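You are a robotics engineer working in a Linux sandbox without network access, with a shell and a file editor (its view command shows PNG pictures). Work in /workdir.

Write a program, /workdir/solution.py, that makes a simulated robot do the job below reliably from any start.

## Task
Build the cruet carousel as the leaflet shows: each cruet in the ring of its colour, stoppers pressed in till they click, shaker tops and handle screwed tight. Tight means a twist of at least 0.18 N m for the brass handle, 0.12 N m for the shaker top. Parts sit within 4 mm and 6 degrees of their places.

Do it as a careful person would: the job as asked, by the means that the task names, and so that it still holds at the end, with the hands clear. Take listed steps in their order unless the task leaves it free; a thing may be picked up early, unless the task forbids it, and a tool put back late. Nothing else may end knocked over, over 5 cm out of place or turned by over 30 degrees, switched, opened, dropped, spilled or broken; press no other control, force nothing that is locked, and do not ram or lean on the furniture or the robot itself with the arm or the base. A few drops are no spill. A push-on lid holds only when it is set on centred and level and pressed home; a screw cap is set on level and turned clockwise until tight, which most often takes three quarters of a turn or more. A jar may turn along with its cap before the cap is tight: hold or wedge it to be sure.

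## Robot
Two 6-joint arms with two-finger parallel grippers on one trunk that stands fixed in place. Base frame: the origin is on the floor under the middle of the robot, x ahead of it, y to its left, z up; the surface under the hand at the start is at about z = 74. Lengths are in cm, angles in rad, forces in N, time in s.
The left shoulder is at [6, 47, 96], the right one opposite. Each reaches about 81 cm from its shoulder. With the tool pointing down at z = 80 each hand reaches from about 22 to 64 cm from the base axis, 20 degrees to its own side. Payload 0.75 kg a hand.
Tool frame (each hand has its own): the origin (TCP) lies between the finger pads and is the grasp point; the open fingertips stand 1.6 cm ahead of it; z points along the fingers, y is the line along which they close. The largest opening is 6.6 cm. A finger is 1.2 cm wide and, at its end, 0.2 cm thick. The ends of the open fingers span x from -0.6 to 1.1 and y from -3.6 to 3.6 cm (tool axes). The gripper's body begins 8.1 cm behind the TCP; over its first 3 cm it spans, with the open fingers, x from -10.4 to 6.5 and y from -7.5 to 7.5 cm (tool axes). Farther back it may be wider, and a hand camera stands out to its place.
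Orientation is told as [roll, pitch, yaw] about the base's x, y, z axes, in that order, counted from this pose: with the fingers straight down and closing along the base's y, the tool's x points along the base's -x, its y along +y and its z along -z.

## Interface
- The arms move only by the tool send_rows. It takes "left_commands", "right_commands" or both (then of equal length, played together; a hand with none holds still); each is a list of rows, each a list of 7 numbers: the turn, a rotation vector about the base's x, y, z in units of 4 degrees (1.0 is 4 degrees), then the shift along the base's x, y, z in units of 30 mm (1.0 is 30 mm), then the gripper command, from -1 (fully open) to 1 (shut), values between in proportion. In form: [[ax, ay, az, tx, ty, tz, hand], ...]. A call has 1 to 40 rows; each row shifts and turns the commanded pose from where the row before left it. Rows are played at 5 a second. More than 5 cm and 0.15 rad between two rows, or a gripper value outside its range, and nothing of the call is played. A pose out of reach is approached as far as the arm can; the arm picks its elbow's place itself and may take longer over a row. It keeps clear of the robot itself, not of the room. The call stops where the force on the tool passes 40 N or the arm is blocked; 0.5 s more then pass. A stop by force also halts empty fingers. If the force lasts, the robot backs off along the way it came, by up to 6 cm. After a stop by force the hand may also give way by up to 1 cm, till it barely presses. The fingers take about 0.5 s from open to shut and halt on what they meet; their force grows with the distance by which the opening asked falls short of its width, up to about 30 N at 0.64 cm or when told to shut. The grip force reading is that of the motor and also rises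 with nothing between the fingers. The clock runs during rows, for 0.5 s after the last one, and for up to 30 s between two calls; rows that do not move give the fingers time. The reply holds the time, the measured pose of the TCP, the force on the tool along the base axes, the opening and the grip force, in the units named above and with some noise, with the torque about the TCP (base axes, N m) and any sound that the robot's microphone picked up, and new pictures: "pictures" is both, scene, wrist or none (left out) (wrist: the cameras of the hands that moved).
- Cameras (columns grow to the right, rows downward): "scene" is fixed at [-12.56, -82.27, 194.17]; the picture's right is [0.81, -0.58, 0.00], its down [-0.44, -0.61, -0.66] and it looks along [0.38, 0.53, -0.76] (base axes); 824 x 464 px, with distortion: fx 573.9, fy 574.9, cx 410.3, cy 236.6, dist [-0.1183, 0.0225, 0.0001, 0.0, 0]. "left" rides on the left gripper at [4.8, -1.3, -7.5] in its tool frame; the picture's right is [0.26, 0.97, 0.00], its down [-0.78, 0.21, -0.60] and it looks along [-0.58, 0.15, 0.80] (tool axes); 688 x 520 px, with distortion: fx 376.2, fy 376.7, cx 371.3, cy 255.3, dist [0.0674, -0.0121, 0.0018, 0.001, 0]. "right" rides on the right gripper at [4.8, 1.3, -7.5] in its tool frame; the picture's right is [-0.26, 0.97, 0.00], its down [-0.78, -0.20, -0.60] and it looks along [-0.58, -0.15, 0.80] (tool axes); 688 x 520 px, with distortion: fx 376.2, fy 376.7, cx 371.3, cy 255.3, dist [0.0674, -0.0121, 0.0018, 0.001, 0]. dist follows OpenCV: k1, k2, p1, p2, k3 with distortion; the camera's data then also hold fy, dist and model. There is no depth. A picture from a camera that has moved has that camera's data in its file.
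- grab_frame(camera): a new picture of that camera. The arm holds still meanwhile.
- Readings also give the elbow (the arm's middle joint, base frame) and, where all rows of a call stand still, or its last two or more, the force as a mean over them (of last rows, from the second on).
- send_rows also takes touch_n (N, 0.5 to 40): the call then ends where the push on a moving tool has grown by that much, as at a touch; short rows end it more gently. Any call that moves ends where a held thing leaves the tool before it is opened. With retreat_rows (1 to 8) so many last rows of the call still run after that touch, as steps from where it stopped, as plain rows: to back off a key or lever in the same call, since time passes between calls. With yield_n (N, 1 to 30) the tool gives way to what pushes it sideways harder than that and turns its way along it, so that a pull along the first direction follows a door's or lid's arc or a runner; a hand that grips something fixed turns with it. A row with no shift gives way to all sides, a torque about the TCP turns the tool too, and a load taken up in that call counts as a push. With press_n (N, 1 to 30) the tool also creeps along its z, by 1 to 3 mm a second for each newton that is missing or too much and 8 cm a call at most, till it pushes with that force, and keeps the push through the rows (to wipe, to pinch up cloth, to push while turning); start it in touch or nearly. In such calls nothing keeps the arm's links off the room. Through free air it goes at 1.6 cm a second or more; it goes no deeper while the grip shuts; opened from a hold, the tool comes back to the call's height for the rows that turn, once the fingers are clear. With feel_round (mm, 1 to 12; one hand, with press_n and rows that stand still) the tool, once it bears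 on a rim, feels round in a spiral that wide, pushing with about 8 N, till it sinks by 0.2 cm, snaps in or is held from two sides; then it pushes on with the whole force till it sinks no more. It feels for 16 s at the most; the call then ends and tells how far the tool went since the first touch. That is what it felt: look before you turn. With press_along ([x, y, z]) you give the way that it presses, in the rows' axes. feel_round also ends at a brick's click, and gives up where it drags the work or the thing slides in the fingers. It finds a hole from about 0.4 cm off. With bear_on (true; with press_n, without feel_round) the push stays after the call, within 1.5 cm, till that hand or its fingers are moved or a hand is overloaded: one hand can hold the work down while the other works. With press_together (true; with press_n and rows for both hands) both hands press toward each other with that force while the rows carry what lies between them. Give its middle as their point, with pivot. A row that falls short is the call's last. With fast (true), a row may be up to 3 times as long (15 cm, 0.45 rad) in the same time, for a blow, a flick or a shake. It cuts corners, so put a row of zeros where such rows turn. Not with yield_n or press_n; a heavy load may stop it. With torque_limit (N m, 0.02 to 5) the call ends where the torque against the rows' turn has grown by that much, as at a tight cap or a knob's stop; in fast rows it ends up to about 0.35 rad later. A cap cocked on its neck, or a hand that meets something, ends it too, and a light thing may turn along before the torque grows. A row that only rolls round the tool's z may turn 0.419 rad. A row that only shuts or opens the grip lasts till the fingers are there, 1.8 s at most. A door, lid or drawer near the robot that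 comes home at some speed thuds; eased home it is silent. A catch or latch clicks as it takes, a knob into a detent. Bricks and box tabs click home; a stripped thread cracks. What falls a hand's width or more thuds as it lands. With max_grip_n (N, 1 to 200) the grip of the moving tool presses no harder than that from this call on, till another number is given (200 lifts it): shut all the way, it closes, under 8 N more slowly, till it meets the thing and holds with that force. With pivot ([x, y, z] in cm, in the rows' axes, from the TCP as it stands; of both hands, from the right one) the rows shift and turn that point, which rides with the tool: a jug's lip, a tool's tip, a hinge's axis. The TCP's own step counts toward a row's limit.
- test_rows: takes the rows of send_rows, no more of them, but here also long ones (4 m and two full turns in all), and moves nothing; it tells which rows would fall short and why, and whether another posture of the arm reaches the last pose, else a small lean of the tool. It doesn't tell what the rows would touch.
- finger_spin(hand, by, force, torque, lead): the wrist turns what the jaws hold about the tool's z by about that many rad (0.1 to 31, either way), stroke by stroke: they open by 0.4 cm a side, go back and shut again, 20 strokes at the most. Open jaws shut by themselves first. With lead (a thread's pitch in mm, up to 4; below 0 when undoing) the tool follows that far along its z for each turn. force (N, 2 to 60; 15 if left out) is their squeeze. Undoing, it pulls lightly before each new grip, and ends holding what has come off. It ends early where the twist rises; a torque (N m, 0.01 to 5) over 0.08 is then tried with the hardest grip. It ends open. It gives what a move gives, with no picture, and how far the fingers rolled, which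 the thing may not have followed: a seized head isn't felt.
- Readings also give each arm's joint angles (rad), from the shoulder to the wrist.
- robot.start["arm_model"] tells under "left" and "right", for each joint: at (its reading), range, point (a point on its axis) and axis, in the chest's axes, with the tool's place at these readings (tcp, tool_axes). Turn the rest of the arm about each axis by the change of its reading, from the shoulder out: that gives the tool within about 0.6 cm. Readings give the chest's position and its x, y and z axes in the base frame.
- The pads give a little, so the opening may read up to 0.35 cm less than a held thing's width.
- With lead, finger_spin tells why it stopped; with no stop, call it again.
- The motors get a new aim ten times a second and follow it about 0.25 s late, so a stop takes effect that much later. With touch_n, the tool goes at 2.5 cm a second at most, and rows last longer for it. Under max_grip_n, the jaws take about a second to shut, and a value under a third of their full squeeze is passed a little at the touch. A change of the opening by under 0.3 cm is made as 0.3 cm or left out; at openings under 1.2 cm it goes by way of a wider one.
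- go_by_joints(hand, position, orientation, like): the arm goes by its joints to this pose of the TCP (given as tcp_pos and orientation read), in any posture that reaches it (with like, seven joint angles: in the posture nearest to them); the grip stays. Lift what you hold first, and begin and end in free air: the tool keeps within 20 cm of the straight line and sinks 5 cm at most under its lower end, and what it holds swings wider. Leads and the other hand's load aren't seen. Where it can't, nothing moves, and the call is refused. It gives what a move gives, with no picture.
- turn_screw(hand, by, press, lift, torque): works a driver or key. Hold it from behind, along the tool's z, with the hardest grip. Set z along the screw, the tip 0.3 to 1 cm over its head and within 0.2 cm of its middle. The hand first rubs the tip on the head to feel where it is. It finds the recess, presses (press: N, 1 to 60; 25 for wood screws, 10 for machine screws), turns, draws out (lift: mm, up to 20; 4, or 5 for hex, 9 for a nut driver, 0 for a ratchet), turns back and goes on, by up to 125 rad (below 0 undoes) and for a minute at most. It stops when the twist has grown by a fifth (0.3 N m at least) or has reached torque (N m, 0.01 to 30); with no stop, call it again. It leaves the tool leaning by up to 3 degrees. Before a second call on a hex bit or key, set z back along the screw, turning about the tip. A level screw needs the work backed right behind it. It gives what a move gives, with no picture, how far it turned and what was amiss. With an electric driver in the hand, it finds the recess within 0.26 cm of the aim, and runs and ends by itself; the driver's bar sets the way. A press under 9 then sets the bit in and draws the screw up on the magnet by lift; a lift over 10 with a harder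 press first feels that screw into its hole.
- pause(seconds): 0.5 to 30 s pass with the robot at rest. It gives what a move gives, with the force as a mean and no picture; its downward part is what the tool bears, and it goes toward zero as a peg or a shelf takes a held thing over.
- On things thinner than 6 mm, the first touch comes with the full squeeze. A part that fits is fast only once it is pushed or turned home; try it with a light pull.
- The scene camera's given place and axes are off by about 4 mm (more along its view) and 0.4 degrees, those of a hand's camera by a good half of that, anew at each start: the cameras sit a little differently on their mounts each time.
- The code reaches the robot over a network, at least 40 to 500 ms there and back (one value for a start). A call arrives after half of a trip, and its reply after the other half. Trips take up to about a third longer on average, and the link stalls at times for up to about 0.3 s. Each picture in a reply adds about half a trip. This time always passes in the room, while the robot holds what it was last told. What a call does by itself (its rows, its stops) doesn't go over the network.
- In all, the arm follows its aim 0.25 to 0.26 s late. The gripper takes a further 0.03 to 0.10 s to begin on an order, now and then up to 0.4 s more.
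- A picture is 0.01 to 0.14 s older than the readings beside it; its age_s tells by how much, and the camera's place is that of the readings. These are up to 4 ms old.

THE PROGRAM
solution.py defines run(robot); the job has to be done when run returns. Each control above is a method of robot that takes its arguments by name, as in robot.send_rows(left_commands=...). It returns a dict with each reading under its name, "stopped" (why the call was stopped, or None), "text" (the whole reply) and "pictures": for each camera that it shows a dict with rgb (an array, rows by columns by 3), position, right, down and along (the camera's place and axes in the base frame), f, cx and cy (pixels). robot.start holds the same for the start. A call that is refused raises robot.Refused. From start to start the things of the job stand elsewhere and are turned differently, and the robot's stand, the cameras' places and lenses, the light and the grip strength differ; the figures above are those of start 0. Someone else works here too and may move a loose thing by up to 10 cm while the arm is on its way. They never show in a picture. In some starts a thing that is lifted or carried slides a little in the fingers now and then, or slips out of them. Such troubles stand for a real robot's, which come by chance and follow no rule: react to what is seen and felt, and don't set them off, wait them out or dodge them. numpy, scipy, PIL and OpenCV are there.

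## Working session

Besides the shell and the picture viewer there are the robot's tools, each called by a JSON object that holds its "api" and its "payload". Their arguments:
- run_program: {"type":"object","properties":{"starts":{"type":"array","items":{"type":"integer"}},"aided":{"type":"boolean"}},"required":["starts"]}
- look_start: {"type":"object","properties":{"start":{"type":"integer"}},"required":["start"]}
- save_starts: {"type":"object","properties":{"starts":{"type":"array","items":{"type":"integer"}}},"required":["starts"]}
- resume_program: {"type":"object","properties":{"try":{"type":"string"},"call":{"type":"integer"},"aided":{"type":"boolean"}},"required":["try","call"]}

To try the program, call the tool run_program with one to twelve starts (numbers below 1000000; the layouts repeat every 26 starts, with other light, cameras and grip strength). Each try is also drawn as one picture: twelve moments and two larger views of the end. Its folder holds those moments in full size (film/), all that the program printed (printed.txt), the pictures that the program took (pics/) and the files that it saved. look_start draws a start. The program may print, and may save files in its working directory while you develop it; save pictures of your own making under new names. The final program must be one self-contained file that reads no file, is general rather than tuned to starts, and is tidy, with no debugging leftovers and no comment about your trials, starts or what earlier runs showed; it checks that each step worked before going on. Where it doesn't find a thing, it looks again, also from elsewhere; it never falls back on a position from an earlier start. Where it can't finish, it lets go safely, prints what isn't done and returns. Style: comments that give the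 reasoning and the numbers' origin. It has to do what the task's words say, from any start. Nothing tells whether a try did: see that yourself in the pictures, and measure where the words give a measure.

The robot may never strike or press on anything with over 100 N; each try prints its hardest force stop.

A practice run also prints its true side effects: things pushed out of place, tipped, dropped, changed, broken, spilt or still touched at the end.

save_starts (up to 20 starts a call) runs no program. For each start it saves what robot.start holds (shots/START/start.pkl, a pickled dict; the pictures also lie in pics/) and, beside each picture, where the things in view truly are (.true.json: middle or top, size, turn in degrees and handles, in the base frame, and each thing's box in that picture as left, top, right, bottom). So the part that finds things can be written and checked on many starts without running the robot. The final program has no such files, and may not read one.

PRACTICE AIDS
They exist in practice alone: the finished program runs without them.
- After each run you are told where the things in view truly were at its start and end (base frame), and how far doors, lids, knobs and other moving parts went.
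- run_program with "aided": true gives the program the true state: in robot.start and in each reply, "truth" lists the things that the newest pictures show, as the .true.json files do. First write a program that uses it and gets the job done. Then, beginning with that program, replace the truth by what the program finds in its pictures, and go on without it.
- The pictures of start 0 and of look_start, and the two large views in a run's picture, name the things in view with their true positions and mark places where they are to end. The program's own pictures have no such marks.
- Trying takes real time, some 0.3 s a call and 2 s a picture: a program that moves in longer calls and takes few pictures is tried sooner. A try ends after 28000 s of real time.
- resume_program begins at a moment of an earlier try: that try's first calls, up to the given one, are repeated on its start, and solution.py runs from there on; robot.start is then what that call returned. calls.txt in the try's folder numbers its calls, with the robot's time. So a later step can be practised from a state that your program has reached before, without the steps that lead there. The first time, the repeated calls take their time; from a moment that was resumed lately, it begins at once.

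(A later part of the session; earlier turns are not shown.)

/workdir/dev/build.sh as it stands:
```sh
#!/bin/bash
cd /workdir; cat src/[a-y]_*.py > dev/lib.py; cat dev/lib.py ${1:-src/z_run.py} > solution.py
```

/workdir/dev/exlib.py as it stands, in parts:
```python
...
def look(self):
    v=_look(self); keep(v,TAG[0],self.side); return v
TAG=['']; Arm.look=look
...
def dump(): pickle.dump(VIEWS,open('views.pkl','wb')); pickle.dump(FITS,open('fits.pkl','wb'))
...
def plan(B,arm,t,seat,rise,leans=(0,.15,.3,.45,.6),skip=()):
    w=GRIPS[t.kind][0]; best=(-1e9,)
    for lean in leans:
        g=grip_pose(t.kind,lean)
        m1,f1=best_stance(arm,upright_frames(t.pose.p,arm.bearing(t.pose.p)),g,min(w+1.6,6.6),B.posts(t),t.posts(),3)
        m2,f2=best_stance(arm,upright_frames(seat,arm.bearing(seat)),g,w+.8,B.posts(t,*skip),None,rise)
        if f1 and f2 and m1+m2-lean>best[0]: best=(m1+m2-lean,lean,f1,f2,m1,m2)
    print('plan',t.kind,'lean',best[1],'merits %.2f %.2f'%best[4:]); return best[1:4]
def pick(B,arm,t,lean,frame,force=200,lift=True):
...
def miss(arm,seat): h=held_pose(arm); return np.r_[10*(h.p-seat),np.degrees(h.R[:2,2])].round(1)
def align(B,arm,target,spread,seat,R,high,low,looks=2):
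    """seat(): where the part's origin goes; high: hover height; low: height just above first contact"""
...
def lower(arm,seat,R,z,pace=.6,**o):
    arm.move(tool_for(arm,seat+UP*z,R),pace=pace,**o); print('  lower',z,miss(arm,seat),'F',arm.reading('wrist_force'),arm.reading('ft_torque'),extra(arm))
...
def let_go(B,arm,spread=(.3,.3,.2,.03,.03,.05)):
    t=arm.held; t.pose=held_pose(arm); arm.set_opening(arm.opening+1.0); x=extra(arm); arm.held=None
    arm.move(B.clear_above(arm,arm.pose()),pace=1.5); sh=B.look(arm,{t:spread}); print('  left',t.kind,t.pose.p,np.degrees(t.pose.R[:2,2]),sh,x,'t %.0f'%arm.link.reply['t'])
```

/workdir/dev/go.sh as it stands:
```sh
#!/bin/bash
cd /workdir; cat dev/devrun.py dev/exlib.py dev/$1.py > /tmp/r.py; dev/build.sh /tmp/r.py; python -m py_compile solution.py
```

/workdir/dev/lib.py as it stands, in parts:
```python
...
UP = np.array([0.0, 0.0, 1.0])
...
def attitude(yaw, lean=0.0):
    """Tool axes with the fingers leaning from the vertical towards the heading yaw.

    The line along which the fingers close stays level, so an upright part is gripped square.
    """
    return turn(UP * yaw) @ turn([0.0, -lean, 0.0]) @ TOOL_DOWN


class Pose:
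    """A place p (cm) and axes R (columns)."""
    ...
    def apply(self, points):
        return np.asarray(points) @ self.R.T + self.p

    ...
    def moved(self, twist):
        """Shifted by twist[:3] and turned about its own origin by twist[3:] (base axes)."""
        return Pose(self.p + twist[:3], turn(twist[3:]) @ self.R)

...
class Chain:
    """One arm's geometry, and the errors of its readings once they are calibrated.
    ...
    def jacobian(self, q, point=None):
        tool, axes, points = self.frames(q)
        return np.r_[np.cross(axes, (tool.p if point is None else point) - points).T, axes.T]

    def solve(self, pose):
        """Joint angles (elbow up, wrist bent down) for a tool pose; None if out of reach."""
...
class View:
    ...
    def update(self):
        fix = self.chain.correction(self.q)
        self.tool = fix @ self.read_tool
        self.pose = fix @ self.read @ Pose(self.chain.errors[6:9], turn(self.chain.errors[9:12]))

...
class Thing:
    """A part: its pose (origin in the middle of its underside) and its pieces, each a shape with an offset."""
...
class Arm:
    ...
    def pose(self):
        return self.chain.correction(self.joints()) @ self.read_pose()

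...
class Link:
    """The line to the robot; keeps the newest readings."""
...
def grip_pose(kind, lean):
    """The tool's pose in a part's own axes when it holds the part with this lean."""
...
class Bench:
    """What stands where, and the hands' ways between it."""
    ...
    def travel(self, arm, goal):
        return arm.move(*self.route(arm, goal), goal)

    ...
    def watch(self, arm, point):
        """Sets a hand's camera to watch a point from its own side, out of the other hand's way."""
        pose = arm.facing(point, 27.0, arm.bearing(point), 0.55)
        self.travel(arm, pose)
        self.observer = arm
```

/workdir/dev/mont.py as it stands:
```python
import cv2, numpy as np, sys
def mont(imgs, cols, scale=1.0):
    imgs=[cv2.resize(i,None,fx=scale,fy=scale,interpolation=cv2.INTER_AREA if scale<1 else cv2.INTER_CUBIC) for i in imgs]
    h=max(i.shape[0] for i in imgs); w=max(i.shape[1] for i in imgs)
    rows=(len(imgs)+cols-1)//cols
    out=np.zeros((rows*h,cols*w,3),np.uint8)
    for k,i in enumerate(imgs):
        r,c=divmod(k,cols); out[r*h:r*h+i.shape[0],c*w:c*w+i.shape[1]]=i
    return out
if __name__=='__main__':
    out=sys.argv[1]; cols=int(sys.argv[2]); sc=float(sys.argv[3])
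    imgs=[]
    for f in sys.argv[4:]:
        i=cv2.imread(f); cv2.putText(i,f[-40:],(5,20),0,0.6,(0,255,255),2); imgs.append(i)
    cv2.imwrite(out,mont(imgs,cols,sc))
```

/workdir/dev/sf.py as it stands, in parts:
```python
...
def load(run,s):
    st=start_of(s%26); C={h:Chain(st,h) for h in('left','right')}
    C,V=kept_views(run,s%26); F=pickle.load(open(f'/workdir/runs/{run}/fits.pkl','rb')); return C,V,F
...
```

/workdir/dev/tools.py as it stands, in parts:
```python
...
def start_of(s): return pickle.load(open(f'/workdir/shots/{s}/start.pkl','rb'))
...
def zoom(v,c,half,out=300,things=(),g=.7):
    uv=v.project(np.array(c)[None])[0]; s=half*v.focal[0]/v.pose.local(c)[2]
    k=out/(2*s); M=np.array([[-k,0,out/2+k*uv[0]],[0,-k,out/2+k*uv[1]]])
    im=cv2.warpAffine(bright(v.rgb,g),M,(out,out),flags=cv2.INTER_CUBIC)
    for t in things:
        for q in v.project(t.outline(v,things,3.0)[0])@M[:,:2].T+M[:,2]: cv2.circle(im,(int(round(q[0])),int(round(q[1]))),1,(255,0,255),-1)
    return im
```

View /workdir/v/a.png

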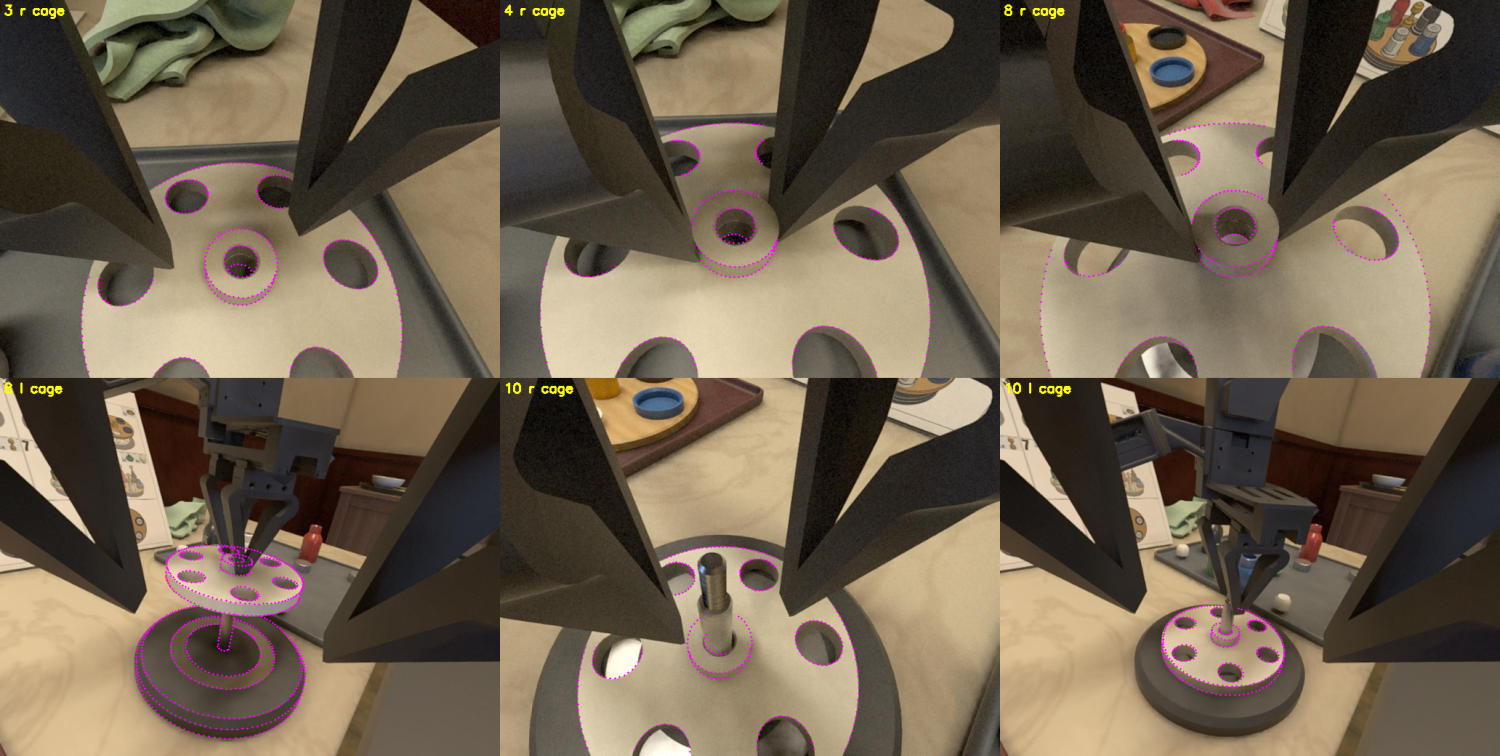

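```bash
cd /workdir; cat >> dev/exlib.py <<'E'
BENCH=[]
def save_state(B):
    pickle.dump(dict(things=[(n,t.kind,t.pose.p,t.pose.R) for n,t in B.things.items()],arms={a.side:(a.chain.errors,a.chain.white,a.slack,a.grip,[n for n,t in B.things.items() if t is a.held],a.hold and (a.hold.p,a.hold.R)) for a in(B.left,B.right)},start={k:v for k,v in START.items() if k!='pictures'}),open('state.pkl','wb'))
START={}
def resumed(robot,run):
    S=pickle.load(open(f'/workdir/runs/{run}/state.pkl','rb')); START.update(S['start'])
    link=Link(robot); link.reply={**S['start'],**link.reply}; B=Bench(link)
    B.things={n:Thing(k,Pose(p,R)) for n,k,p,R in S['things']}
    for a in(B.left,B.right):
        a.chain.errors,a.chain.white,a.slack,a.grip,h,hold=S['arms'][a.side]
        if h: a.held=B.things[h[0]]; a.hold=Pose(*hold)
    BENCH.append(B); return B
def run(robot):
    try: go(robot)
    finally:
        dump()
        if BENCH: save_state(BENCH[0])
def park(B,arm):
    s=1 if arm is B.left else -1; B.travel(arm,Pose([30,s*38,97],attitude(0)))
    if B.observer is arm: B.observer=None
E
python - <<'E'
import sys; sys.path.insert(0,'/workdir/dev')
from tools import *
E,K=pickle.load(open('dev/cache1.pkl','rb')); F=pickle.load(open('runs/010_start1/fits.pkl','rb'))
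K=[list(k) for k in K]
for k in K:
    if k[0]=='ball3': k[2]=np.array([27.15,15.2,74.5])
pickle.dump((E,K),open('dev/cache1.pkl','wb'))
for k in K:
    for kd,p,R,_ in F[-1][2]:
        if k[0]==kd and kd in('foot','cage'): k[2:]=p,R
st={k:v for k,v in start_of(1).items() if k!='pictures'}
pickle.dump(dict(things=K,arms={h:(*E[h],np.zeros(6),-1.,[],None) for h in E},start=st),open('runs/010_start1/state.pkl','wb'))
E
cat > dev/ex8.py <<'E'
def go(robot):
    B=resumed(robot,'010_start1'); T=B.things; L,R=B.left,B.right; foot=T['foot']; cage=T['cage']
    B.fixtures=np.r_[B.fixtures,[[27.1,y,1.6,75.05] for y in np.arange(14,39,1.)]]
    park(B,R)
    for k in range(6):
        TAG[0]=f'ball{k}'; t=T[f'ball{k}']; seat=lambda: cage.pose.apply(cage.pieces[k+1][1])
        lean,f1,f2=plan(B,L,t,seat()+UP*.6,3); pick(B,L,t,lean,f1,20); Rr=(f2@grip_pose('ball',lean)).R
        align(B,L,cage,(.2,.2,0,0,0,.05),seat,Rr,2.5,.6,looks=1)
        let_go(B,L,(.2,.2,.4,0,0,0)); print('  vs seat',10*(t.pose.p-seat())); t.pose=Pose(seat())
    TAG[0]='platter'; t=T['platter']; seat=lambda: foot.pose.p+UP*3.55
    B.watch(R,foot.pose.p+UP*6); B.observer=None
    lean,f1,f2=plan(B,L,t,seat(),8,skip=(foot,)); pick(B,L,t,lean,f1); B.observer=R; Rr=(f2@grip_pose('platter',lean)).R
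    align(B,L,foot,(.3,.3,0,0,0,0),seat,Rr,7.2,5.8)
    for z in(4,2.5,.5,-.2): lower(L,seat(),Rr,z)
    let_go(B,L)
    TAG[0]='collar'; t=T['collar']; seat=lambda: foot.pose.p+UP*6.88; B.observer=None
    lean,f1,f2=plan(B,L,t,seat(),4,skip=(foot,)); pick(B,L,t,lean,f1); B.observer=R; Rr=(f2@grip_pose('collar',lean)).R
    align(B,L,foot,(.1,.1,0,0,0,0),seat,Rr,3.8,2.45)
    for z in(1.5,.5,-.2): lower(L,seat(),Rr,z)
    let_go(B,L)
    TAG[0]='handle'; t=T['handle']; seat=lambda: foot.pose.p+UP*7.68; B.observer=None
    lean,f1,f2=plan(B,L,t,seat(),3,skip=(foot,)); pick(B,L,t,lean,f1); B.observer=R; Rr=(f2@grip_pose('handle',lean)).R
    align(B,L,foot,(.1,.1,0,0,0,0),seat,Rr,3.0,1.65)
    for z in(1.0,.5,0,-.4): lower(L,seat(),Rr,z)
    print(B.look(L,{t:(.1,.1,.3,.03,.03,0)}),miss(L,seat()))
E
dev/go.sh ex8; tail -3 runs/010_start1/calls.txt
```

```text
37 60.0 s send_rows
38 60.3 s grab_frame
39 60.7 s grab_frame
```

{"api": "resume_program", "payload": {"try": "010_start1", "call": 39}}

```text
start 1: the program ran to its end; ended at 299 s after 167 calls; force stops 0; side effects: tt handle is still touched; picture: runs/011_start1/film.png
truly, at the start (base frame, cm): carousel foot middle [36.4, -3.1, 78.6], turned 101.0 degrees; ball cage middle [48.6, -39.0, 75.4], turned -90.0 degrees; steel ball middle [33.0, 38.5, 75.5], turned 161.0 degrees; steel ball middle [28.9, 33.7, 75.5], turned -120.0 degrees; steel ball middle [26.3, 28.8, 75.5], turned -90.0 degrees; steel ball middle [26.3, 24.2, 75.5], turned -90.0 degrees; steel ball middle [26.3, 19.6, 75.5], turned -90.0 degrees; steel ball middle [26.3, 15.0, 75.5], turned -90.0 degrees; bamboo platter middle [43.3, 22.7, 76.1], turned -90.0 degrees; brass collar middle [39.4, 38.8, 74.9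], turned -94.0 degrees; soy bottle middle [51.9, -27.0, 78.3], turned 170.0 degrees; vinegar bottle middle [37.8, -43.1, 78.3], turned 108.0 degrees; chilli pot middle [44.3, -20.3, 76.9], turned -90.0 degrees; chilli pot lid middle [38.9, -28.9, 75.9], turned -105.0 degrees; salt shaker middle [45.1, -28.9, 77.5], turned 72.0 degrees; pepper shaker middle [37.8, -18.7, 77.5], turned 8.0 degrees
truly, at the end (base frame, cm): carousel foot middle [31.2, -5.7, 78.6], turned 101.0 degrees; ball cage middle [31.2, -5.6, 76.5], turned -45.0 degrees; bamboo platter middle [31.2, -5.7, 79.2], turned -119.0 degrees; brass collar middle [31.2, -5.6, 81.3], turned -132.0 degrees; soy bottle middle [51.9, -27.0, 78.3], turned 170.0 degrees; vinegar bottle middle [37.8, -43.1, 78.3], turned 108.0 degrees; chilli pot middle [44.3, -20.3, 76.9], turned -90.0 degrees; chilli pot lid middle [38.9, -28.9, 75.9], turned -105.0 degrees; salt shaker middle [45.1, -28.9, 77.5], turned 72.0 degrees; pepper shaker middle [37.8, -18.7, 77.5], turned 8.0 degrees; brass handle middle [31.0, -6.1, 86.3], turned -141.0 degrees; bottle stopper middle [31.1, -18.4, 75.7], turned -45.0 degrees; bottle stopper middle [52.6, -19.9, 75.7], turned 26.0 degrees; shaker top middle [36.2, -36.5, 75.3], turned 104.0 degrees; cruet tray middle [39.8, -31.5, 74.6], turned -90.0 degrees; bearing tray middle [39.8, 26.5, 74.6], turned -90.0 degrees
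 appr [ 0.9  0.1 68.5 -0.5  0.4] creep [-1.9  0.5 60.1  0.2  0.4]
  look [0.33 0.39] target [ 0.04 -0.09  0.  ] hold [ 0.3  0.2  1.5 -0.1  0.2 -0.1] miss [-1.9  0.7 58.6  0.2  0.2]
  creep [-1.1  0.2 55.   0.2  0. ]
  lower 4 [ 0.9 -0.4 43.1 -0.2  0. ] F [-2.2, 1.1, -0.6] [0.07, 0.12, 0.01] 
  lower 2.5 [ 0.4  0.  26.6 -0.3  0.3] F [0.4, -0.6, -0.8] [0.07, 0.13, -0.02] 
  lower 0.5 [-0.2  0.8  5.2 -0.2  0.1] F [0.6, -0.9, 0.1] [0.15, 0.08, 0.01] 
  lower -0.2 [-0.9  0.4 -1.3  0.3 -0.1] F [-5.3, 9.2, 1.0] [0.17, -0.1, -0.02] 
  left platter [31.96 -5.74 77.55] [-0.13  0.01] [0.41]  t 240
plan collar lean 0.15 merits 1.05 1.07
pick collar moved [-0.28  0.33  0.  ] [0.6] appr [ 0.9  1.4 -0.1 -0.   0.4  0.2] desc [ 2.3  0.2 -2.6 -0.2 -0.4  0.5] creep [-1.2  0.3 -0.6  0.1 -0.1  0.3] w 2.64 33.2
  held [0.53] [-0.3  0.3 -0.9 -0.3 -0.3  0. ] w 2.64 F [-4.6  0.2  3.4] [0.9, 0.0, -4.7]
  look [0.54 0.25] target [-0.07 -0.11  0.  ] hold [-0.8  0.7  0.5 -0.2  0.5 -0. ] miss [ 0.6  3.3 27.3  0.3 -1.2]
  appr [ 5.8 -0.1 35.9 -0.3  0.5] creep [-1.9 -1.1 27.4  0.3  0.2]
  look [0.54 0.24] target [-0.34 -0.12  0.  ] hold [ 1.3 -0.4  0.8 -0.2  0.2  0. ] miss [-2.4 -0.1 26.4  0.2 -0.1]
  creep [-3.1  0.8 21.6  0.3 -0.5]
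  lower 1.5 [ 0.6 -0.4 20.1  0.1  0. ] F [-2.1, 4.4, 6.6] [0.3, 0.06, -0.02] 
  lower 0.5 [ 1.5 -1.7 15.8 -0.6  0.8] F [-1.3, 3.7, 17.5] [0.3, 0.27, 0.03] 
  lower -0.2 [ 3.1 -5.2  8.3 -1.1  1.7] F [-4.7, 9.4, 20.4] [0.12, -0.03, 0.02] 
  left collar [32.37 -6.36 81.59] [-0.9  1.1] [0.17]  t 270
plan handle lean 0.15 merits 1.08 1.05
pick handle moved [-0.43  0.38  0.  ] [0.64] appr [ 1.3  0.3  0.1 -0.3 -0.3  0.1] desc [ 1.   0.6 -3.4  0.2  0.2  0.4] creep [ 1.2 -0.1 -0.4  0.2  0.1  0.4] w 2.49 33.0
  held [0.57] [-0.2  0.  -0.1 -0.4  0.3  0.1] w 2.49 F [-1.4 -0.5  5.7] [0.0, 0.3, -5.3]
  look [0.38 0.25] target [-2.59  0.33  0.  ] hold [-0.   0.6  0.2 -0.1 -0.2  0. ] miss [ 5.6  3.6 25.4  0.  -0. ]
  appr [ 3.  -3.2 27.4 -0.5  0.7] creep [-1.3  0.7 17.   0.3 -0.4]
  look [0.4  0.19] target [-1.43 -0.05  0.  ] hold [ 0.4 -0.5  0.1 -0.   0.  -0. ] miss [-0.5  0.9 16.8  0.3 -0.4]
  creep [-1.3  1.4 15.3  0.5 -0.6]
  lower 1.0 [ 1.7 -1.8 14.  -0.6  0.3] F [6.1, -12.5, 1.9] [0.18, 0.16, 0.01] 
  lower 0.5 [ 2.5 -3.4 14.  -0.7  0.9] F [3.2, -6.5, 12.1] [0.32, 0.01, -0.03] 
  lower 0 [ 3.  -4.4 13.9 -0.8  1.8] F [-1.9, 6.7, 16.7] [-0.07, -0.25, 0.03] 
  lower -0.4 [ 3.3 -5.  13.7 -0.7  1.9] F [1.2, 0.0, 25.7] [0.27, -0.12, 0.04] 
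[0.42] [ 3.  -2.  14.4  0.2 -1.9]
```

```bash
cd /workdir/dev; head -52 ../runs/011_start1/printed.txt | cut -c1-190; python sf.py 011_start1
```

```text
plan ball lean 0 merits 1.08 1.07
pick ball moved [-0.16  0.14  0.  ] [0.44] appr [-1.8  0.8 -0.1 -0.   0.7 -0.4] desc [ 1.2 -1.  -4.2  0.1 -0.1  0.3] creep [ 1.7  0.1  0.4  0.3 -0.3 -0. ] w 1.83 19.2
  held [0.37] [-1.3 -0.8  3.4 -0.3  0.5 -0. ] w 1.83 F [ 1.  -1.3  1.6] [1.1, -0.5, -5.7]
  look [0.4  0.52] target [1.06 0.96 0.  ] hold [ 0.5  0.3 -0.1  0.2 -0.3  0. ] miss [ 1.3  2.9 15.4  0.1 -0.4]
  appr [ 1.3 -1.5 15.7 -0.3  0.2] creep [-0.9 -1.5  9.8  0.3  0.3]
  creep [-2.4  1.3  4.8  0.4  0.1]
  left ball [33.04 -1.16 76.06] [0.38 0.08] [0.47]  t 87
  vs seat [-1.87  1.08  4.26]
plan ball lean 0 merits 1.02 1.07
pick ball moved [-0.79  0.19  0.  ] [0.27] appr [ 0.5  0.5 -0.9 -0.2 -0.4 -0.3] desc [-0.3  2.7 -3.3  0.3  0.2  0.5] creep [ 0.4  0.   0.4 -0.1  0.3  0.1] w 1.83 19.2
  held [0.62] [-0.2 -0.4 -0.4 -0.1  0.1 -0. ] w 1.83 F [-0.3  0.7  3.7] [-0.4, 0.8, -4.8]
  look [0.58 0.71] target [-0.34 -0.23  0.  ] hold [-0.4  0.2  0.   0.1  0.2 -0. ] miss [-1.3  1.8 18.1  0.5 -0.4]
  appr [ 3.6 -1.1 13.3 -0.4  0.2] creep [ 1.2 -0.3 10.   0.   0.2]
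  creep [-1.3  0.   5.6  0.1 -0. ]
  left ball [28.64 -2.48 75.89] [ 0.11 -0.03] [0.45]  t 109
  vs seat [-1.41  0.98  2.55]
plan ball lean 0 merits 1.02 0.97
pick ball moved [-0.56 -0.23  0.  ] [0.22] appr [-0.7 -0.9  2.4 -0.5 -0.1 -0.2] desc [ 0.5  0.4 -4.3 -0.  -0.4  0.6] creep [ 0.2  0.1 -0.6  0.3 -0.2  0.8] w 1.83 19.5
  held [0.64] [-0.   0.5 -0.7  0.2  0.  -0. ] w 1.83 F [ 2.  -2.5  1.9] [-1.3, 0.8, -5.1]
  look [0.59 0.47] target [-0.16  0.41  0.  ] hold [ 0.  -0.6  0.6 -0.3 -0.   0. ] miss [ 2.6  3.3 12.8 -0.7 -1.5]
  appr [ 1.  -2.8 16.7 -0.1  0.2] creep [-1.5  2.9  2.5  0.1 -0.3]
  creep [-1.4  0.3  4.9  0.1  0.2]
  left ball [27.43 -6.83 75.89] [0.14 0.21] [0.42]  t 132
  vs seat [-2.38  1.61  2.55]
plan ball lean 0.3 merits 0.88 0.87
pick ball moved [-0.64 -1.75  0.  ] [0.47] appr [ 1.8  1.4 -0.8 -0.2 -0.2  0.4] desc [ 1.4  0.3 -5.1  0.1 -0.1  0.1] creep [-0.3 -0.5  2.4  0.1  0.2  0.2] w 1.83 19.2
  held [0.54] [-0.6  0.7 -1.1  0.3  0.1 -0.1] w 1.83 F [ 0.2 -0.1  3.5] [1.2, -2.2, -5.2]
  look [0.59 0.62] target [-0.61  0.84  0.  ] hold [ 1.   0.2  1.2  0.1 -0.3 -0. ] miss [ 2.6 -4.4 20.7 -0.1  0.2]
  appr [ 0.2  3.1 10.8  0.1 -0.1] creep [-0.2  1.9  7.3 -0.4  0. ]
  creep [-1.2  0.1  5.3 -0.4  0.4]
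  left ball [ 30.53 -10.04  75.95] [-0.41  0.41] [0.24]  t 154
  vs seat [-2.84  0.36  3.14]
plan ball lean 0.3 merits 0.85 0.91
pick ball moved [-0.94 -1.83  0.  ] [0.51] appr [ 0.7  1.7 -0.9  0.1  0.3  0.1] desc [ 0.9  0.7 -4.1 -0.2 -0.   0.3] creep [-1.2 -0.2 -0.4  0.1  0.1 -0.2] w 1.83 19.1
  held [0.65] [ 0.6 -0.3 -1.1 -0.1 -0.3  0. ] w 1.83 F [-0.4 -1.   2.7] [0.1, 0.2, -4.4]
  look [0.59 0.69] target [-0.27  0.27  0.  ] hold [-0.1  1.1  1.2  0.6  0.2 -0.2] miss [ 0.2 -1.5 18.   1.8  0.1]
  appr [ 1.7  3.4 10.7 -0.1 -0.4] creep [-0.1  0.4  6.3 -0.1 -0.3]
  creep [-1.2 -1.   6.2 -0.   0. ]
  left ball [35.   -8.82 76.22] [-0.03  0.02] [0.29]  t 178
  vs seat [-2.43  0.49  5.77]
plan ball lean 0.15 merits 0.89 1.04
pick ball moved [0.25 0.82 0.  ] [0.27] appr [ 0.  -0.  -0.7  0.   0.1 -0.3] desc [ 0.4 -0.7 -3.8 -0.1 -0.1  0.1] creep [ 1.  -0.6  0.4 -0.1 -0.1  0.1] w 1.83 19.4
  held [0.16] [-0.7  0.5 -0.6  0.2  0.2 -0. ] w 1.83 F [ 2.6 -0.6  6.2] [-1.5, 1.0, -5.3]
  look [0.24 0.48] target [ 0.16 -0.16  0.  ] hold [-0.9 -0.3 -0.9 -0.2  0.4  0. ] miss [ 0.9  2.3 11.3  0.4 -3.1]
  appr [ 1.2 -0.1 17.4 -0.4  0.5] creep [ 0.6  0.  10.1 -0.3  0.5]
  creep [-0.9  1.2  4.5  0.1  0.1]
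  left ball [36.35 -4.22 75.99] [0.06 0.14] [0.4]  t 205
  vs seat [-0.92  1.71  3.54]
plan platter lean 0.15 merits 1.07 1.06
pick platter moved [0.15 0.13 0.  ] [0.46] appr [-0.2  2.9 -1.1  0.  -0.1 -0.1] desc [ 1.6 -0.6 -5.1  0.1 -0.   0.1] creep [ 0.4 -0.3  1.4  0.4  0.2  0.5] w 3.36 33.4
  held [0.45] [-0.5  0.6 -0.1  0.1 -0.9 -0.1] w 3.36 F [ 1.5 -1.2  6.3] [-0.2, 0.2, -8.0]
  look [0.29 0.38] target [-0.27  1.83  0.  ] hold [-0.1 -0.   0.4 -0.  -0.  -0. ] miss [ 4.1 -7.1 69.4  0.   0.3]
0:ball0:ball | 1:ball0:ball | 2:ball0:ball,cage | 3:ball0:ball | 4:ball1:ball | 5:ball1:ball | 6:ball1:ball,cage | 7:ball1:ball | 8:ball2:ball | 9:ball2:ball | 10:ball2:ball,cage | 11:ball2:ball | 12:ball3:ball | 13:ball3:ball | 14:ball3:ball,cage | 15:ball3:ball | 16:ball4:ball | 17:ball4:ball | 18:ball4:ball,cage | 19:ball4:ball | 20:ball5:ball | 21:ball5:ball | 22:ball5:ball,cage | 23:ball5:ball | 24:platter:platter | 25:platter:platter | 26:platter:platter,foot | 27:platter:platter,foot | 28:platter:platter | 29:collar:collar | 30:collar:collar | 31:collar:collar,foot | 32:collar:collar,foot | 33:collar:collar | 34:handle:handle | 35:handle:handle | 36:handle:handle,foot | 37:handle:handle,foot | 38:handle:handle
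```

```bash
cd /workdir/dev; cat ex5.py; ls ../runs/008_start0; cat t14.py | head -20
```

```text
def run(robot):
    link=Link(robot); a=Arm(link,'right'); out=[]
    a.move(Pose([44,-15,88],attitude(0.7,0.2)))
    S={'c':np.zeros(6)}
    def play(offs,tag):
        rows=[]
        for o in offs:
            o=np.array(o,float); rows.append(row(o-S['c'],-1)); S['c']=o
        link.send({a:rows}); P=a.read_pose()
        out.append((tag,S['c'].copy(),P.p,P.R,a.joints(),a.reading('wrist_force'),a.reading('ft_torque')))
    rng=np.random.default_rng(0)
    z=np.r_[0,0,1,0,0,0.]; y=np.r_[-.64,.77,0,0,0,0.]; x=np.r_[.77,.64,0,0,0,0.]
    play([-z*1,-z*2],'pre')
    for i in range(20): play([S['c']-z*0.03],'z')
    play([S['c']+y*1],'pre')
    for i in range(20): play([S['c']+y*0.03],'y')
    c=S['c'].copy()
    for i in range(10): play([c+z*1.,c+z*2,c+z*2,c+z*1.3,c+z*.6,c],'rep')
    for i in range(14):
        d=np.r_[rng.uniform(-.15,.15,3),0,0,0]; play([c+d+(z+y*.4)*k for k in(1,2,2,1.3,.6,0)],'off')
    J=a.chain.jacobian(a.joints()); b=J@(Arm.PLAY*[1,1,-1,1,1,1])
    for i in range(14):
        d=np.r_[rng.uniform(-.15,.15,3),0,0,0]; play([c+d+b*k for k in(2.2,2.2,-1.9,-1.9,1.6,1.6,-1.3,-1.3,1,1,-.7,-.7,0)],'deg')
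    for i in range(14):
        d=np.r_[rng.uniform(-.15,.15,3),0,0,0]; play([c+d+z*k for k in(1,2,2,1.3,.6,0)],'vert')
    pickle.dump(out,open('out.pkl','wb'))
calls.txt
film
film.png
out.pkl
pics
printed.txt
solution.py
from tools import *
import glob,sys
O=[]
for f in sorted(glob.glob(f'/workdir/runs/{sys.argv[1]}_*/out.pkl')): O+=pickle.load(open(f,'rb'))
for k in sorted({o[0] for o in O}):
  for i in range(5):
    e=np.array([o[3] for o in O if o[0]==k and o[1]==i]); q=np.array([o[2] for o in O if o[0]==k and o[1]==i])
    print(k,i,'rms mm/deg',np.sqrt((e**2).mean(0)),'q mean',q.mean(0),'sd',q.std(0))
```

```bash
cd /workdir/dev; cat > t25.py <<'E'
from tools import *
for s in (0,9):
    O=pickle.load(open(f'../runs/008_start{s}/out.pkl','rb')); ch=Chain(start_of(s),'right')
    P0=Pose(O[0][2],O[0][3]); c0=O[0][1]
    print('start',s)
    R=[]
    for tag,c,p,Rm,q,F,T in O:
        qc=ch.solve(P0.moved(c-c0)); J=ch.jacobian(q); tau=J[:3].T@np.array(F)/100+J[3:].T@np.array(T)
        R.append(np.r_[np.degrees(qc-q),tau])
    R=np.array(R)
    for tag in('z','y','rep','off','deg','vert'):
        X=R[[o[0]==tag for o in O]]; print(tag,'lead',X[:,:6].mean(0),'sd',X[:,:6].std(0).round(3),'tau',X[:,6:].mean(0),'sd',X[:,6:].std(0))
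    print('corr',[round(np.corrcoef(R[:,j],R[:,6+j])[0,1],2) for j in range(6)],'slope',[round(np.polyfit(R[:,j],R[:,6+j],1)[0],2) for j in range(6)])
    if s==0:
        for o,r in list(zip(O,R))[22:52]: print(o[0],np.degrees(o[4]-O[22][4]),r[:6],r[6:])
E
python t25.py
```

```text
start 0
z lead [ 0.11 -0.15 -0.02 -0.16 -0.04  0.21] sd [0.03 0.04 0.06 0.04 0.08 0.06] tau [-0.03 -0.79 -0.2  -0.07  0.22 -0.03] sd [0.2  0.27 0.49 0.07 0.27 0.02]
y lead [ 0.46 -0.2  -0.11 -0.35 -0.01  0.39] sd [0.05 0.06 0.1  0.01 0.1  0.07] tau [-0.15 -0.52 -0.24  0.03  0.07  0.03] sd [0.27 0.31 0.48 0.09 0.24 0.02]
rep lead [ 0.34  0.06 -0.   -0.32 -0.04  0.26] sd [0.05 0.1  0.15 0.01 0.09 0.06] tau [-0.19 -1.32 -1.07 -0.01 -0.19  0.03] sd [0.33 0.27 0.3  0.09 0.15 0.01]
off lead [ 0.16  0.14 -0.1  -0.2  -0.01  0.19] sd [0.06 0.1  0.13 0.04 0.09 0.08] tau [ 0.14 -1.38 -1.06 -0.01 -0.15 -0.03] sd [0.21 0.22 0.19 0.08 0.08 0.02]
deg lead [ 0.38 -0.67 -0.43 -0.25  0.18  0.49] sd [0.11 0.16 0.22 0.07 0.23 0.18] tau [-0.01  0.47  0.03  0.02 -0.13  0.01] sd [0.19 0.4  0.84 0.08 0.39 0.05]
vert lead [ 0.41  0.07  0.35 -0.18 -0.48  0.21] sd [0.1  0.07 0.1  0.04 0.11 0.1 ] tau [ 0.16 -1.1  -0.82  0.08 -0.08  0.01] sd [0.32 0.26 0.26 0.1  0.12 0.02]
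corr [np.float64(-0.19), np.float64(-0.84), np.float64(-0.22), np.float64(-0.11), np.float64(-0.17), np.float64(0.19)] slope [np.float64(-0.33), np.float64(-2.04), np.float64(-0.56), np.float64(-0.11), np.float64(-0.21), np.float64(0.05)]
y [0. 0. 0. 0. 0. 0.] [ 0.4  -0.11 -0.01 -0.35 -0.1   0.39] [-0.08 -0.58  0.1   0.03  0.25  0.  ]
y [ 0.01  0.03 -0.03 -0.    0.06  0.01] [ 0.43 -0.14  0.02 -0.36 -0.17  0.43] [ 0.05 -0.31 -0.05  0.08  0.09  0.02]
y [-0.    0.02 -0.01  0.    0.04 -0.  ] [ 0.48 -0.13 -0.01 -0.37 -0.14  0.48] [-0.16 -0.3  -0.07  0.06  0.09  0.06]
y [ 0.06  0.06 -0.05 -0.04  0.11  0.2 ] [ 0.45 -0.16  0.03 -0.34 -0.21  0.32] [-0.66 -0.48  0.51 -0.1   0.54  0.06]
y [ 0.08  0.05 -0.01 -0.05 -0.05  0.22] [ 0.47 -0.16 -0.02 -0.34 -0.05  0.34] [ 0.03 -0.89 -0.59  0.09  0.03  0.04]
y [ 0.11  0.05  0.03 -0.06 -0.08  0.25] [ 0.48 -0.15 -0.05 -0.34 -0.02  0.36] [-0.48 -0.66 -0.33 -0.11  0.11  0.03]
y [ 0.12  0.05  0.06 -0.06 -0.12  0.26] [ 0.51 -0.16 -0.09 -0.35  0.02  0.39] [-0.23  0.03 -0.04  0.04  0.08  0.05]
y [ 0.11  0.11 -0.01 -0.06  0.01  0.26] [ 0.55 -0.21 -0.02 -0.36 -0.11  0.44] [ 0.14 -0.63 -0.25  0.1   0.12  0.  ]
y [ 0.17  0.14 -0.03 -0.07 -0.01  0.32] [ 0.53 -0.25 -0.01 -0.36 -0.09  0.42] [-0.5  -0.35  0.48 -0.07  0.42  0.04]
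y [ 0.2   0.15 -0.02 -0.08 -0.02  0.36] [ 0.54 -0.25 -0.02 -0.36 -0.07  0.42] [-0.08 -0.49 -0.62  0.08 -0.15  0.04]
y [ 0.43  0.11  0.06 -0.14 -0.06  0.62] [ 0.35 -0.2  -0.1  -0.31 -0.04  0.2 ] [ 0.35 -0.37  0.35  0.22  0.4   0.07]
y [ 0.43  0.09  0.15 -0.11 -0.18  0.49] [ 0.38 -0.18 -0.19 -0.35  0.09  0.38] [ 0.03 -1.33 -0.97  0.07 -0.12  0.04]
y [ 0.44  0.08  0.18 -0.11 -0.21  0.5 ] [ 0.41 -0.18 -0.22 -0.36  0.11  0.41] [-0.27 -0.33 -0.55 -0.02 -0.18  0.04]
y [ 0.44  0.07  0.22 -0.11 -0.24  0.5 ] [ 0.45 -0.16 -0.27 -0.37  0.15  0.46] [-0.59 -0.65 -0.31 -0.16  0.08 -0.  ]
y [ 0.44  0.14  0.11 -0.11 -0.08  0.5 ] [ 0.49 -0.23 -0.16 -0.38 -0.01  0.5 ] [-0.29 -1.18 -1.19 -0.04 -0.34  0.01]
y [ 0.51  0.17  0.12 -0.15 -0.12  0.71] [ 0.46 -0.26 -0.17 -0.34  0.03  0.33] [ 0.21 -0.54 -0.72  0.12 -0.22  0.02]
y [ 0.51  0.15  0.16 -0.15 -0.16  0.71] [ 0.5  -0.24 -0.22 -0.36  0.07  0.38] [-0.19 -0.6  -0.93  0.02 -0.37  0.05]
y [ 0.6   0.2   0.15 -0.17 -0.19  0.81] [ 0.44 -0.28 -0.21 -0.34  0.1   0.32] [-0.12 -0.32  0.05  0.07  0.16  0.05]
y [ 0.62  0.21  0.16 -0.18 -0.21  0.83] [ 0.46 -0.29 -0.22 -0.35  0.12  0.34] [-0.4  -0.24  0.14 -0.05  0.21  0.03]
y [ 0.62  0.22  0.17 -0.18 -0.22  0.83] [ 0.5  -0.3  -0.23 -0.36  0.13  0.39] [ 0.15 -0.23  0.15  0.08  0.22  0.01]
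rep [ 0.68 -0.22  0.01 -0.19 -0.02  0.85] [ 0.44  0.14 -0.07 -0.34 -0.06  0.37] [-0.15 -1.49 -0.98  0.03 -0.04  0.04]
rep [ 0.68 -0.29  0.1  -0.2  -0.11  0.85] [ 0.44  0.2  -0.17 -0.34  0.03  0.37] [-0.07 -0.95 -0.79  0.04 -0.12  0.04]
rep [ 0.81 -0.26 -0.05 -0.23  0.01  1.  ] [ 0.3   0.18 -0.02 -0.3  -0.1   0.21] [-0.69 -1.19 -0.99 -0.12 -0.16  0.04]
rep [ 0.82 -0.04 -0.22 -0.23  0.02  1.01] [ 0.3  -0.04  0.15 -0.3  -0.11  0.21] [ 0.26 -1.03 -0.52  0.11  0.08  0.02]
rep [ 0.81 -0.   -0.22 -0.23 -0.01  1.  ] [ 0.31 -0.08  0.15 -0.31 -0.07  0.22] [-0.64 -1.01 -0.85 -0.15 -0.14  0.04]
rep [ 0.81 -0.1  -0.22 -0.23  0.09  1.  ] [ 0.31  0.02  0.16 -0.31 -0.17  0.22] [-0.42 -1.23 -1.31 -0.06 -0.38  0.04]
rep [ 0.8  -0.22  0.09 -0.23 -0.11  0.99] [ 0.32  0.14 -0.16 -0.31  0.02  0.23] [ 0.2  -1.73 -1.42  0.09 -0.27  0.02]
rep [ 0.79  0.02 -0.21 -0.22 -0.06  0.98] [ 0.33 -0.11  0.14 -0.31 -0.03  0.24] [-0.23 -1.47 -1.02 -0.05 -0.11  0.01]
rep [ 0.81 -0.19  0.19 -0.23 -0.24  0.99] [ 0.31  0.11 -0.26 -0.31  0.15  0.23] [-0.39 -1.72 -1.52 -0.08 -0.38  0.02]
rep [ 0.8  -0.09 -0.11 -0.21 -0.04  0.92] [ 0.32  0.01  0.04 -0.32 -0.05  0.3 ] [ 0.22 -1.4  -1.32  0.12 -0.34  0.02]
start 9
z lead [ 0.04 -0.08 -0.08 -0.04 -0.07  0.06] sd [0.02 0.03 0.05 0.06 0.07 0.09] tau [ 0.04 -1.04 -0.48 -0.04  0.11 -0.03] sd [0.25 0.28 0.41 0.07 0.2  0.02]
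y lead [ 0.35 -0.32 -0.13 -0.36 -0.02  0.44] sd [0.06 0.07 0.07 0.02 0.06 0.1 ] tau [-0.15 -0.59 -0.09  0.02  0.18  0.03] sd [0.3  0.31 0.46 0.09 0.24 0.02]
rep lead [ 0.22 -0.06  0.06 -0.18 -0.03  0.17] sd [0.03 0.09 0.14 0.06 0.09 0.1 ] tau [-0.02 -1.36 -1.2   0.02 -0.27  0.01] sd [0.25 0.25 0.2  0.08 0.11 0.02]
off lead [-0.    0.08 -0.07 -0.08 -0.04  0.05] sd [0.05 0.05 0.12 0.01 0.14 0.06] tau [ 0.21 -1.37 -1.22 -0.01 -0.28 -0.04] sd [0.24 0.21 0.18 0.07 0.11 0.02]
deg lead [ 0.08 -0.57 -0.84  0.04  0.41 -0.07] sd [0.07 0.16 0.24 0.07 0.18 0.1 ] tau [ 0.03  0.42 -0.11 -0.05 -0.22 -0.04] sd [0.23 0.27 0.71 0.06 0.39 0.02]
vert lead [ 0.04  0.47 -0.7   0.17  0.33 -0.5 ] sd [0.12 0.12 0.16 0.03 0.11 0.12] tau [-0.02 -1.34 -1.13 -0.   -0.22 -0.  ] sd [0.17 0.22 0.25 0.05 0.11 0.02]
corr [np.float64(-0.41), np.float64(-0.75), np.float64(-0.15), np.float64(-0.13), np.float64(-0.4), np.float64(0.33)] slope [np.float64(-0.77), np.float64(-1.55), np.float64(-0.28), np.float64(-0.06), np.float64(-0.55), np.float64(0.04)]
```

```bash
cd /workdir/dev; python - <<'E'
from sf import *
C,V,F=load('011_start1',1); ims=[]
for i in (3,23,32,33,37,38):
    n,k,T=F[i]; TT=[Thing(kd,Pose(p,R)) for kd,p,R,_ in T]; A=[t for t,x in zip(TT,T) if x[3]]
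    for v in V[n-k:n]:
        c=A[0].pose.p+UP*.5; ims.append(zoom(v,c,3.5 if k==1 or v is V[n-2] else 5,375,A if i not in(38,33) else ()))
cv2.imwrite('../v/a.png',mont(ims,4))
E
```

```text
(no output)
```

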